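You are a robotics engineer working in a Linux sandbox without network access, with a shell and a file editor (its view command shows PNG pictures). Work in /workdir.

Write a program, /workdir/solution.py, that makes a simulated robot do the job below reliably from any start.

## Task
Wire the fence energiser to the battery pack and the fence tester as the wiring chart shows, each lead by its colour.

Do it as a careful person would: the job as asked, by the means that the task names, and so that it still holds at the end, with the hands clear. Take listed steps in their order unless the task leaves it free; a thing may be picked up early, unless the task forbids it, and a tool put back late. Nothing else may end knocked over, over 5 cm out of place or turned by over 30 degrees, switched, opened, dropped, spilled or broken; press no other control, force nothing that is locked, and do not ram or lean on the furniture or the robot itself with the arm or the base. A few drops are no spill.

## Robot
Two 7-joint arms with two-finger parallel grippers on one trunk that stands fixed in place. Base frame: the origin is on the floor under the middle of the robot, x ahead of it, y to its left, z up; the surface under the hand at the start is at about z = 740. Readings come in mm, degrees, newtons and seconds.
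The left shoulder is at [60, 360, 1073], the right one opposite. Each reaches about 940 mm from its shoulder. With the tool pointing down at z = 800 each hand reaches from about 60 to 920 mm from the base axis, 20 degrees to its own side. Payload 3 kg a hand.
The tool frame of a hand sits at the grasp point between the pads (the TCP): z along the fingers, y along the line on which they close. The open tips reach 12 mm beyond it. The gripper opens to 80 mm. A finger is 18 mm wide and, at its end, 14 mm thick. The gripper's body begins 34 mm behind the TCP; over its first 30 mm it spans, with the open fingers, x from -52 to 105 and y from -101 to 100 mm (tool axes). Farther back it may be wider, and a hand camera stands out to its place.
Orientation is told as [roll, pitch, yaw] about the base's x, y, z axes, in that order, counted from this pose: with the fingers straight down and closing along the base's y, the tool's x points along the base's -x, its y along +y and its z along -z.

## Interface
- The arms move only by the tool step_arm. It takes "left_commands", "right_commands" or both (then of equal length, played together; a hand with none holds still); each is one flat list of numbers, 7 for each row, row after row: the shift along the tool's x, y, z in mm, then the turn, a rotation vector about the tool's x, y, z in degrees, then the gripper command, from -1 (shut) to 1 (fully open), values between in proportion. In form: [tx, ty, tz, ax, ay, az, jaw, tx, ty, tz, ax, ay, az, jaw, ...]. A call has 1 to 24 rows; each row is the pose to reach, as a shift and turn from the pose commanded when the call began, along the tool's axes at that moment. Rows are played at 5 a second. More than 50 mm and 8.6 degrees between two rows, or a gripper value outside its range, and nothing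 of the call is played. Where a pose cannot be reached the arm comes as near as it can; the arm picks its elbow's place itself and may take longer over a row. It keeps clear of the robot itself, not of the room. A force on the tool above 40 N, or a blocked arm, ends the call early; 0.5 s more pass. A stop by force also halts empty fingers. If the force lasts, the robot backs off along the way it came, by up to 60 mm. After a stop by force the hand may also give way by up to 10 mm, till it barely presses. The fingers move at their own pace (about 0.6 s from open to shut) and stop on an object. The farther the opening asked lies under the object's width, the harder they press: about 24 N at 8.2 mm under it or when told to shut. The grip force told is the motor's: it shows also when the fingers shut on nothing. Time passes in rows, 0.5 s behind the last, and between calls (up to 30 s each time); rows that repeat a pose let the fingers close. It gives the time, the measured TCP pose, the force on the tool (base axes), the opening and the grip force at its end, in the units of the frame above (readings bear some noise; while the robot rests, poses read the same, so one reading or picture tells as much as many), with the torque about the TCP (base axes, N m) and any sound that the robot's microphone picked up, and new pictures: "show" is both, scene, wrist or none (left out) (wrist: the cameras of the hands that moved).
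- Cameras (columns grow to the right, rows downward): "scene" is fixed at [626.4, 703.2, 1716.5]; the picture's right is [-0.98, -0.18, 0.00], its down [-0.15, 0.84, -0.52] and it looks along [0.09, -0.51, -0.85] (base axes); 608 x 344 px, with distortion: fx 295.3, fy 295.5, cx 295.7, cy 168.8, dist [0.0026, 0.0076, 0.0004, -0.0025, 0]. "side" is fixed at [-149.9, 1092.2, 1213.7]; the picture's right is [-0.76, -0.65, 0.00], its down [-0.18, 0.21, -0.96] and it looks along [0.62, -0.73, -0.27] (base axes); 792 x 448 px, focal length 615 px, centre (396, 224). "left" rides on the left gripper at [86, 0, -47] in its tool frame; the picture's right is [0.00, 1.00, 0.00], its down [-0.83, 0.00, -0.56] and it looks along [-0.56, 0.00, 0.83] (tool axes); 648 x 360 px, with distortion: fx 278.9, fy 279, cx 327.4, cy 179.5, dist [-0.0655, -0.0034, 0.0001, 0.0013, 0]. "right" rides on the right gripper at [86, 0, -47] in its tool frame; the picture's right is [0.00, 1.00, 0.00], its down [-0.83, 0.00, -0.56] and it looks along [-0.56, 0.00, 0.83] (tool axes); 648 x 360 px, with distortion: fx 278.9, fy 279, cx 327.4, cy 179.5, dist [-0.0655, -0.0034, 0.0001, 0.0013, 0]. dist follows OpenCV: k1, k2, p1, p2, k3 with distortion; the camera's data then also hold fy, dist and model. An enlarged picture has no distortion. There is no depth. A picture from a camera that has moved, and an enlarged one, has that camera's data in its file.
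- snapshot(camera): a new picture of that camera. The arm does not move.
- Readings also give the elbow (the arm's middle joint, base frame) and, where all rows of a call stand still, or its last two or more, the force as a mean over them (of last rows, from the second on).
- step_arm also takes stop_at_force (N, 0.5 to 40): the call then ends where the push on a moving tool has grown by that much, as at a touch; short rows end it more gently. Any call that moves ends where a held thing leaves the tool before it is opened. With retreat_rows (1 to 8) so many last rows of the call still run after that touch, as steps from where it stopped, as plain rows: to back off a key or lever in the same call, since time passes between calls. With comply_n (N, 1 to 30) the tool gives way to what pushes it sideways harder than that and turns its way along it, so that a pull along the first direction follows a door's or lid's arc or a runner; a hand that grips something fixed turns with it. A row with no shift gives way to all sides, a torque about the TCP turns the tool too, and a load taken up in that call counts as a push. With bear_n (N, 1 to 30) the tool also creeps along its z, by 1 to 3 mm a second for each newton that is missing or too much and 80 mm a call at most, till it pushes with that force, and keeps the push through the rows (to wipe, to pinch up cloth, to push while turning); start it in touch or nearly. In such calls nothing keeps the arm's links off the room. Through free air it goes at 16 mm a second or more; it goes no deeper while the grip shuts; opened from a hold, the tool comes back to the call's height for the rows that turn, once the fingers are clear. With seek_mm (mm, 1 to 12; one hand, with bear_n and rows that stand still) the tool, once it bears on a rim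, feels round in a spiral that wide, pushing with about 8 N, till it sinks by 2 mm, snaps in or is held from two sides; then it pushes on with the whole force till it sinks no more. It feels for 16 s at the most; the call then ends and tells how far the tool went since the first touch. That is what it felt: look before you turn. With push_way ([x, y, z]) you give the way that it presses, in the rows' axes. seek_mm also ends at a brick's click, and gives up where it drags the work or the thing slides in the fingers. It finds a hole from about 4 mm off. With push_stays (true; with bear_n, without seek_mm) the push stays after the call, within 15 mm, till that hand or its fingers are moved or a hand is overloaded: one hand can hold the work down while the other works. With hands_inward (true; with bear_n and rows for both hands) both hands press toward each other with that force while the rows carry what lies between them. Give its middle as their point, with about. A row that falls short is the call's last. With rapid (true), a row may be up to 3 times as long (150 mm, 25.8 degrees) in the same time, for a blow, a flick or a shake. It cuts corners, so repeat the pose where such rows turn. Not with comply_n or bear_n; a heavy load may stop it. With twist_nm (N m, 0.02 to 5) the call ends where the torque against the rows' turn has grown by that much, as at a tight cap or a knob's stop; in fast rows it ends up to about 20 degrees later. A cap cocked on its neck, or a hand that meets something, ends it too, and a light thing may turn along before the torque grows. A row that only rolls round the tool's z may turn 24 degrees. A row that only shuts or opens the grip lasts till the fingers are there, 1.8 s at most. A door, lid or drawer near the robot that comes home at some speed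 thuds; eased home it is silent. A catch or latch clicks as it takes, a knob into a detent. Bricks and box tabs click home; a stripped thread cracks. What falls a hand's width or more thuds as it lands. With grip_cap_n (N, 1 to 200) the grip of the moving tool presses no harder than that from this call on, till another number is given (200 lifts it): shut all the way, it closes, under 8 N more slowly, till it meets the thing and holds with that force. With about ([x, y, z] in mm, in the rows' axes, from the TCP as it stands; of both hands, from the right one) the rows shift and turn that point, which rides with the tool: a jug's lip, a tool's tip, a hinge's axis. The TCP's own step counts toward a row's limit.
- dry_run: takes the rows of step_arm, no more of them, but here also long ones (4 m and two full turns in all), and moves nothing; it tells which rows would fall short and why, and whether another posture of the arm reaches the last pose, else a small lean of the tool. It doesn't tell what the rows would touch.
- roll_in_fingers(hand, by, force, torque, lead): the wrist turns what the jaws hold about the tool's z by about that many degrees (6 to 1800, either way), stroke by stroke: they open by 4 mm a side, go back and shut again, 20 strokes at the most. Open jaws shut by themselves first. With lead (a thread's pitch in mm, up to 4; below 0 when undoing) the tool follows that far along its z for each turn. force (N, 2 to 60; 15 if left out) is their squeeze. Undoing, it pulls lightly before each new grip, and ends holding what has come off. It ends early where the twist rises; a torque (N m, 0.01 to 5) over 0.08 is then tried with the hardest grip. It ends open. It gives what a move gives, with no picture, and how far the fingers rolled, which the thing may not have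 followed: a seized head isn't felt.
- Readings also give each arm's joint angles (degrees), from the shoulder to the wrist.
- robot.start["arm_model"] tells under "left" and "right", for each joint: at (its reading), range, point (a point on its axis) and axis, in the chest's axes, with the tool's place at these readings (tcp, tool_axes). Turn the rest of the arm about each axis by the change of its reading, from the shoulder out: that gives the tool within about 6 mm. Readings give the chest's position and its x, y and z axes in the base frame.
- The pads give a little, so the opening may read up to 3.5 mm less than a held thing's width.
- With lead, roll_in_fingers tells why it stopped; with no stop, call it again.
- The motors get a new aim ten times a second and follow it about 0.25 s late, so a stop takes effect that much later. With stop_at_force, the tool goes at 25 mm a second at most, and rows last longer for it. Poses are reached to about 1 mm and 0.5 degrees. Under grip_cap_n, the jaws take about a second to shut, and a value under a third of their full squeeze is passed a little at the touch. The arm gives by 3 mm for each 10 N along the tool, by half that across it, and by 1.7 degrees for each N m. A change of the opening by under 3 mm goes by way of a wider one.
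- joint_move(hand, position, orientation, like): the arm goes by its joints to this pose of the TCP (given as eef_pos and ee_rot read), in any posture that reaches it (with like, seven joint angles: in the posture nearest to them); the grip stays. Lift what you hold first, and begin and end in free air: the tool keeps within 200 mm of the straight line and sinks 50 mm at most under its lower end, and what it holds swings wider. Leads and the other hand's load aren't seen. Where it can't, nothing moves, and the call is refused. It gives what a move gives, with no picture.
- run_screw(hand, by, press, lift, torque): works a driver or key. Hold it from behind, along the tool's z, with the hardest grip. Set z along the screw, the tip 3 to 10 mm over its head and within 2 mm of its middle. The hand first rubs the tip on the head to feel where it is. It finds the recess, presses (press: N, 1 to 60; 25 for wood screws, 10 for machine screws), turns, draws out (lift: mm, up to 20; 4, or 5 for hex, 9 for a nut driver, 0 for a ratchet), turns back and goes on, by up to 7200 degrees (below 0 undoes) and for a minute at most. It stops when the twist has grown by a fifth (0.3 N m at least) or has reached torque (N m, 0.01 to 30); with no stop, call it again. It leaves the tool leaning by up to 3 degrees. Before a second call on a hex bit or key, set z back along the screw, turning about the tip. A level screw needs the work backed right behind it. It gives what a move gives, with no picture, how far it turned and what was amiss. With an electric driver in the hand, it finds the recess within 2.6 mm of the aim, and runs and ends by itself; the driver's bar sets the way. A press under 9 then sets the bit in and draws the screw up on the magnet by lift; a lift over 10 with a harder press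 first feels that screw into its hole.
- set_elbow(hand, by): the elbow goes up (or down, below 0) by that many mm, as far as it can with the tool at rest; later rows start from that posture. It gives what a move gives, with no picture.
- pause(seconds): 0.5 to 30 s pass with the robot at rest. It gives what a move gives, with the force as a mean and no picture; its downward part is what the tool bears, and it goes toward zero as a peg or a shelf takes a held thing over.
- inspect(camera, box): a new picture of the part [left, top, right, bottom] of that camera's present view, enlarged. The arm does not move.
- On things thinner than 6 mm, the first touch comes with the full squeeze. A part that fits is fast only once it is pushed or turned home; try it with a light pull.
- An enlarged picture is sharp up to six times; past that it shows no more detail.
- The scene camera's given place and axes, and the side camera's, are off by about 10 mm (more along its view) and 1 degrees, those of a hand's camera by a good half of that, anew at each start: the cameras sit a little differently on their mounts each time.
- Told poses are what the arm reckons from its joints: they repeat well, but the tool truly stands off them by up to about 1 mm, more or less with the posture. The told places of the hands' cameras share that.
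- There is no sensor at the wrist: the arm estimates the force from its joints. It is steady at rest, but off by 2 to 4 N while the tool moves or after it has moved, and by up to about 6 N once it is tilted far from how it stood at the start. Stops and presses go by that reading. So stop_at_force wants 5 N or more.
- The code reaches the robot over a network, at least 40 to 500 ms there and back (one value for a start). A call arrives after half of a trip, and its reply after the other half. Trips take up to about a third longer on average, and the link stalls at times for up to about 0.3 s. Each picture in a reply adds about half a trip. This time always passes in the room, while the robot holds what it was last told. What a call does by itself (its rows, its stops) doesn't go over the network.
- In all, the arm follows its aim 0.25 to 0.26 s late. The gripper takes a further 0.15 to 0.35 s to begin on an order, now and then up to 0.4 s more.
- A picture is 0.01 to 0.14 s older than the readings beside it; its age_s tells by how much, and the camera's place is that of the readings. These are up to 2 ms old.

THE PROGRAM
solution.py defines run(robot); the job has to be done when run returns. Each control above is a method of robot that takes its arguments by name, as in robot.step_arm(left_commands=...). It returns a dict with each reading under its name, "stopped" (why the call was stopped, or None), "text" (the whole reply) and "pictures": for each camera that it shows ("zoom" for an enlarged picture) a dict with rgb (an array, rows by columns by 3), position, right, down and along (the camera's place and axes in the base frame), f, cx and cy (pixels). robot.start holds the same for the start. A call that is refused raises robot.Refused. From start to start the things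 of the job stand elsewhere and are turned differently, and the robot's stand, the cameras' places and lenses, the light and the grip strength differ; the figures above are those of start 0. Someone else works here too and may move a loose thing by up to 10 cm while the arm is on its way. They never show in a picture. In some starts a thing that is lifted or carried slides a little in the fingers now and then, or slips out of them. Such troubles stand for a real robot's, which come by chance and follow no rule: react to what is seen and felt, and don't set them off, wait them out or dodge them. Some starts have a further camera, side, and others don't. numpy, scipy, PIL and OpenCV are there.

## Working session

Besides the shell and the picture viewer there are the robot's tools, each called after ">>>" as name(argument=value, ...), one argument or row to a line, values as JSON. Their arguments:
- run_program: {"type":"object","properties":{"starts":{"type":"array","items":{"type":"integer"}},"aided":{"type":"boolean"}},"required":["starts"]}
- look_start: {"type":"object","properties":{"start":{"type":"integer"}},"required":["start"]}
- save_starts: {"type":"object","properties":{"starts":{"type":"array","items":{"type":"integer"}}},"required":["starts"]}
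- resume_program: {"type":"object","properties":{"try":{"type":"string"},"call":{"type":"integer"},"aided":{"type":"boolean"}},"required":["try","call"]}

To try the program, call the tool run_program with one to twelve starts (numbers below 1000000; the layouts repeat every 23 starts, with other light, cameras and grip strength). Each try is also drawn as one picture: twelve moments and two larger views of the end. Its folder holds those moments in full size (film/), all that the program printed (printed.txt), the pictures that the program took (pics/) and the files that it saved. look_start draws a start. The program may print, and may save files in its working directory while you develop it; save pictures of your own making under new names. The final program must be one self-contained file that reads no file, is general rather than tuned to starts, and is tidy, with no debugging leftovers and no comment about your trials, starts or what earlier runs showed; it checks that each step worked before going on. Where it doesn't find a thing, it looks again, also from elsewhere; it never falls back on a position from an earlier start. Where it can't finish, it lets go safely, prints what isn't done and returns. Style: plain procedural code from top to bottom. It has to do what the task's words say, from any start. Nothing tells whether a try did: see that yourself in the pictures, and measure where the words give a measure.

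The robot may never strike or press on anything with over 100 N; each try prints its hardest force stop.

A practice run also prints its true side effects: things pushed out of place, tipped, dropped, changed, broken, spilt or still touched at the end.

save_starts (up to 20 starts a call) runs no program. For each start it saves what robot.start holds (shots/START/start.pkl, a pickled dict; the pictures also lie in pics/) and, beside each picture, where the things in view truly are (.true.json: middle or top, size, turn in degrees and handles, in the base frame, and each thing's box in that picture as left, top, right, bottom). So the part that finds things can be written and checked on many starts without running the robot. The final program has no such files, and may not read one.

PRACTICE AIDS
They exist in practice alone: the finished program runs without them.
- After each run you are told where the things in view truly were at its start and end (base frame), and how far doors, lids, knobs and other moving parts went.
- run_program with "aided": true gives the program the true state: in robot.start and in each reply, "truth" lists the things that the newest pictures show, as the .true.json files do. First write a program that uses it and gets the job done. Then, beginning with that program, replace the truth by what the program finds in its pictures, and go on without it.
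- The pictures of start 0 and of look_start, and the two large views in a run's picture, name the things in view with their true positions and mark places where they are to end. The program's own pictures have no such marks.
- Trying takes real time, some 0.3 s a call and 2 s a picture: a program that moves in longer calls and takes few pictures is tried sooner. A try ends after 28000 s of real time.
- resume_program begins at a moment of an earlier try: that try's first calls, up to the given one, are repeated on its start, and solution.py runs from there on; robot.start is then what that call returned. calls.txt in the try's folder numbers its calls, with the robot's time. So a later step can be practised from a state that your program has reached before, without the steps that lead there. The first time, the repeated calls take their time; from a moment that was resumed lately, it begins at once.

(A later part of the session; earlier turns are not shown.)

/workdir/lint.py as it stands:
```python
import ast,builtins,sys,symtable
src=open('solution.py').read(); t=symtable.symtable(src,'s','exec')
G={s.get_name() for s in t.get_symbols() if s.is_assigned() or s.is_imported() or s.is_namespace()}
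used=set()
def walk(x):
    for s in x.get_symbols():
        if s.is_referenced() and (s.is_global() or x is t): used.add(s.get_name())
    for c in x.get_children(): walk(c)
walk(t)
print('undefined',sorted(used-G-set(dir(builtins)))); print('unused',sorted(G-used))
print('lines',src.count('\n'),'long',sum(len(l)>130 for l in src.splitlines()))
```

View /workdir/v/a.png

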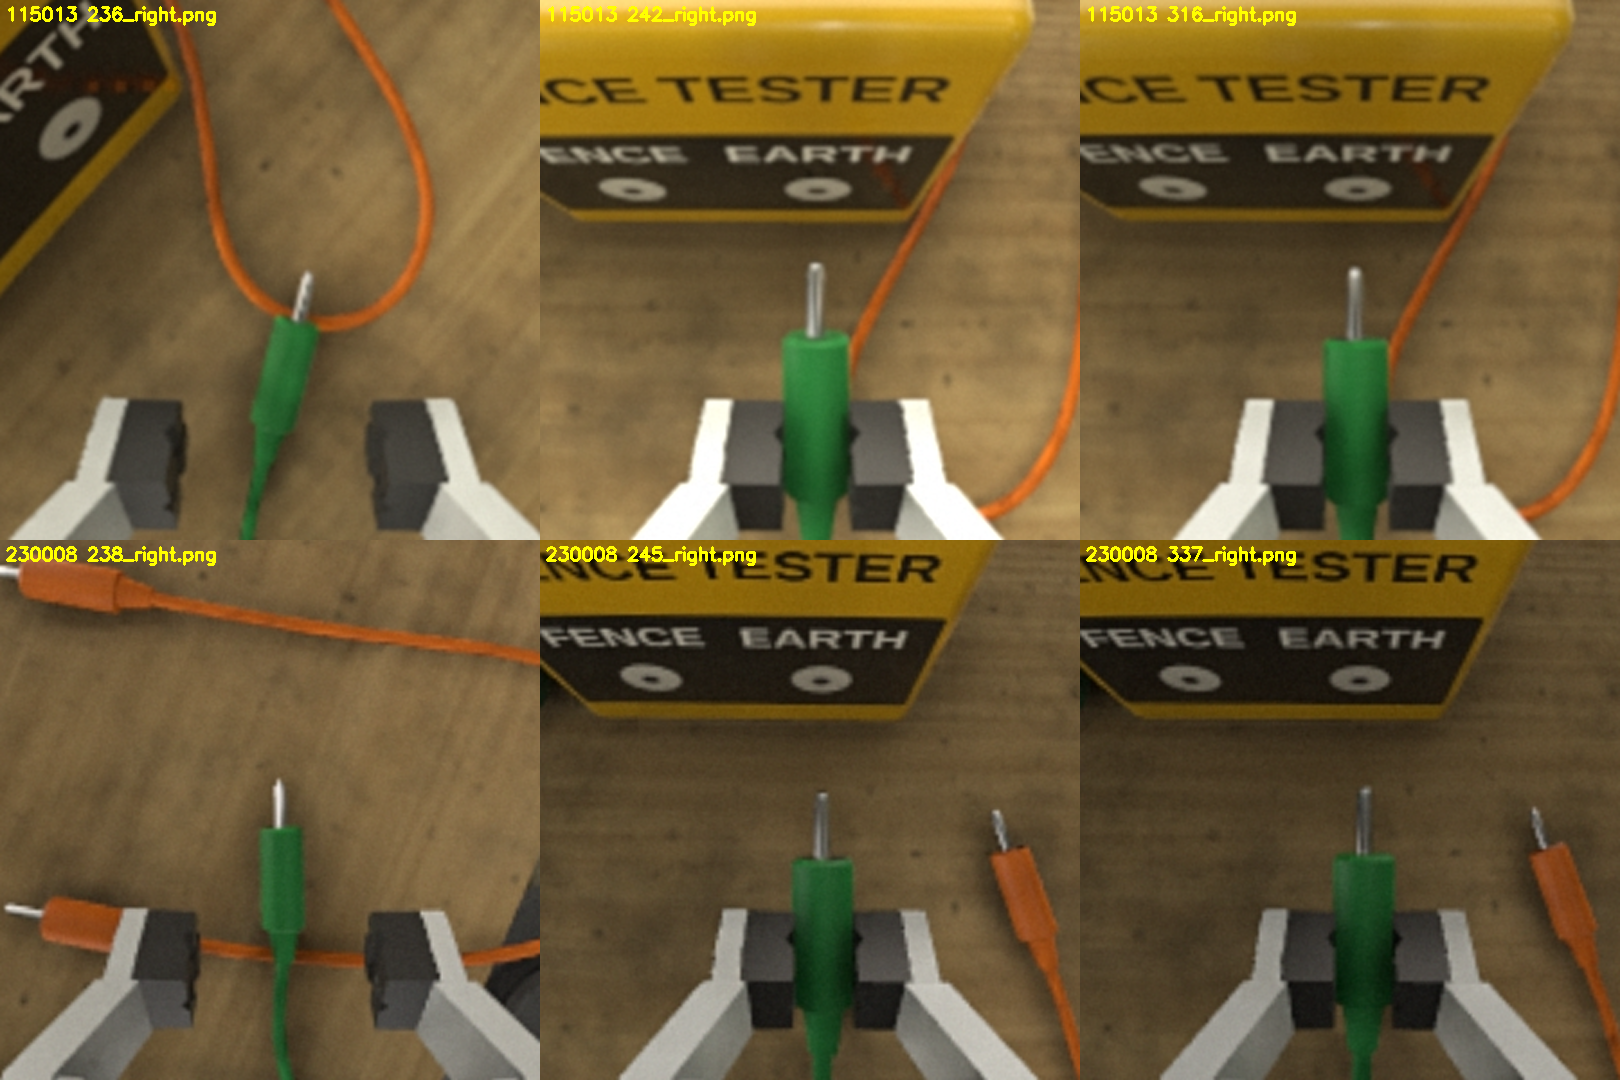

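```bash
cd /workdir && cmp solution.py runs/058_start230011/solution.py && echo "final == tested" && python lint.py && grep -n "#" solution.py | cut -c1-150 && grep -n "print(\|import \|truth\|open(\|imwrite\|pickle" solution.py
```

```text
final == tested
undefined []
unused ['run']
lines 1228 long 0
15:# The wiring chart: for each lead, its socket on the energiser and its socket on the other unit.
22:# Tints are (log red/green, log green/blue, log green), each against the bare table.
31:BATTEN_DEPTHS, BATTEN_HEIGHT = (100, 165), 45  # depths are counted back from a unit's face
41:# Of each hand's two leads, the one with the inner socket on the energiser is named last.
51:LANE_GAP = 65  # plugs are carried this far in front of the units
54:# After each look that leads to nothing the hand looks from elsewhere, goes nearer to obstacles and takes poorer moves.
63:RING_MARGIN = 4.3  # so much of a socket's ring shows round a plug that is home
66:GRIP_BACK = 7  # from the barrel's middle back to the TCP
67:GRIP_RISE = 9.4  # from the plug's axis up to the TCP
68:HOME_GAP = 15 + GRIP_BACK  # from the TCP to the face when the plug is home
69:PIN_IN = 10.5  # a plug less short of home than this has its pin in the hole
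70:PIN_DIP = 2.5  # so has one that got this much deeper than the face was felt to be
74:LOW_LIFT, HIGH_LIFT = 16, 58  # a pinched lead is raised so far, to pass over what lies or over what hangs
77:FAST, STEADY, SLOW = 45, 22, 12  # mm a row
79:# The hand as blocks in the tool's axes: the body, its rear block, the camera and the wrist.
100:# ---------------------------------------------------------------- pictures
254:# ---------------------------------------------------------------- the three units
326:# ---------------------------------------------------------------- leads and obstacles
477:# ---------------------------------------------------------------- motion
478:# A pose is [x, y, z, yaw, tilt, roll]. At yaw 0 the hand's camera is on the far side; tilt leans the wrist back.
591:# ---------------------------------------------------------------- looking round
700:# ---------------------------------------------------------------- choosing the next step
939:# ---------------------------------------------------------------- handling the leads
968:    if held_up > 0.55:  # the fingertips bear on the table and would scrape it
1049:        if count == FACE_PROBES:  # the face has been felt by now, and the deepest place is judged anew against it
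6:import itertools
7:import math
9:import cv2
10:import numpy as np
11:from scipy.ndimage import maximum_filter1d
12:from scipy.optimize import least_squares
13:from scipy.spatial.transform import Rotation
1221:            print("The units could not be located.")
1223:        print(f"The robot refused a move: {refusal}")
1228:            print(f"Not done: the {colour} lead is not home in the {name}'s {label} socket.")
```

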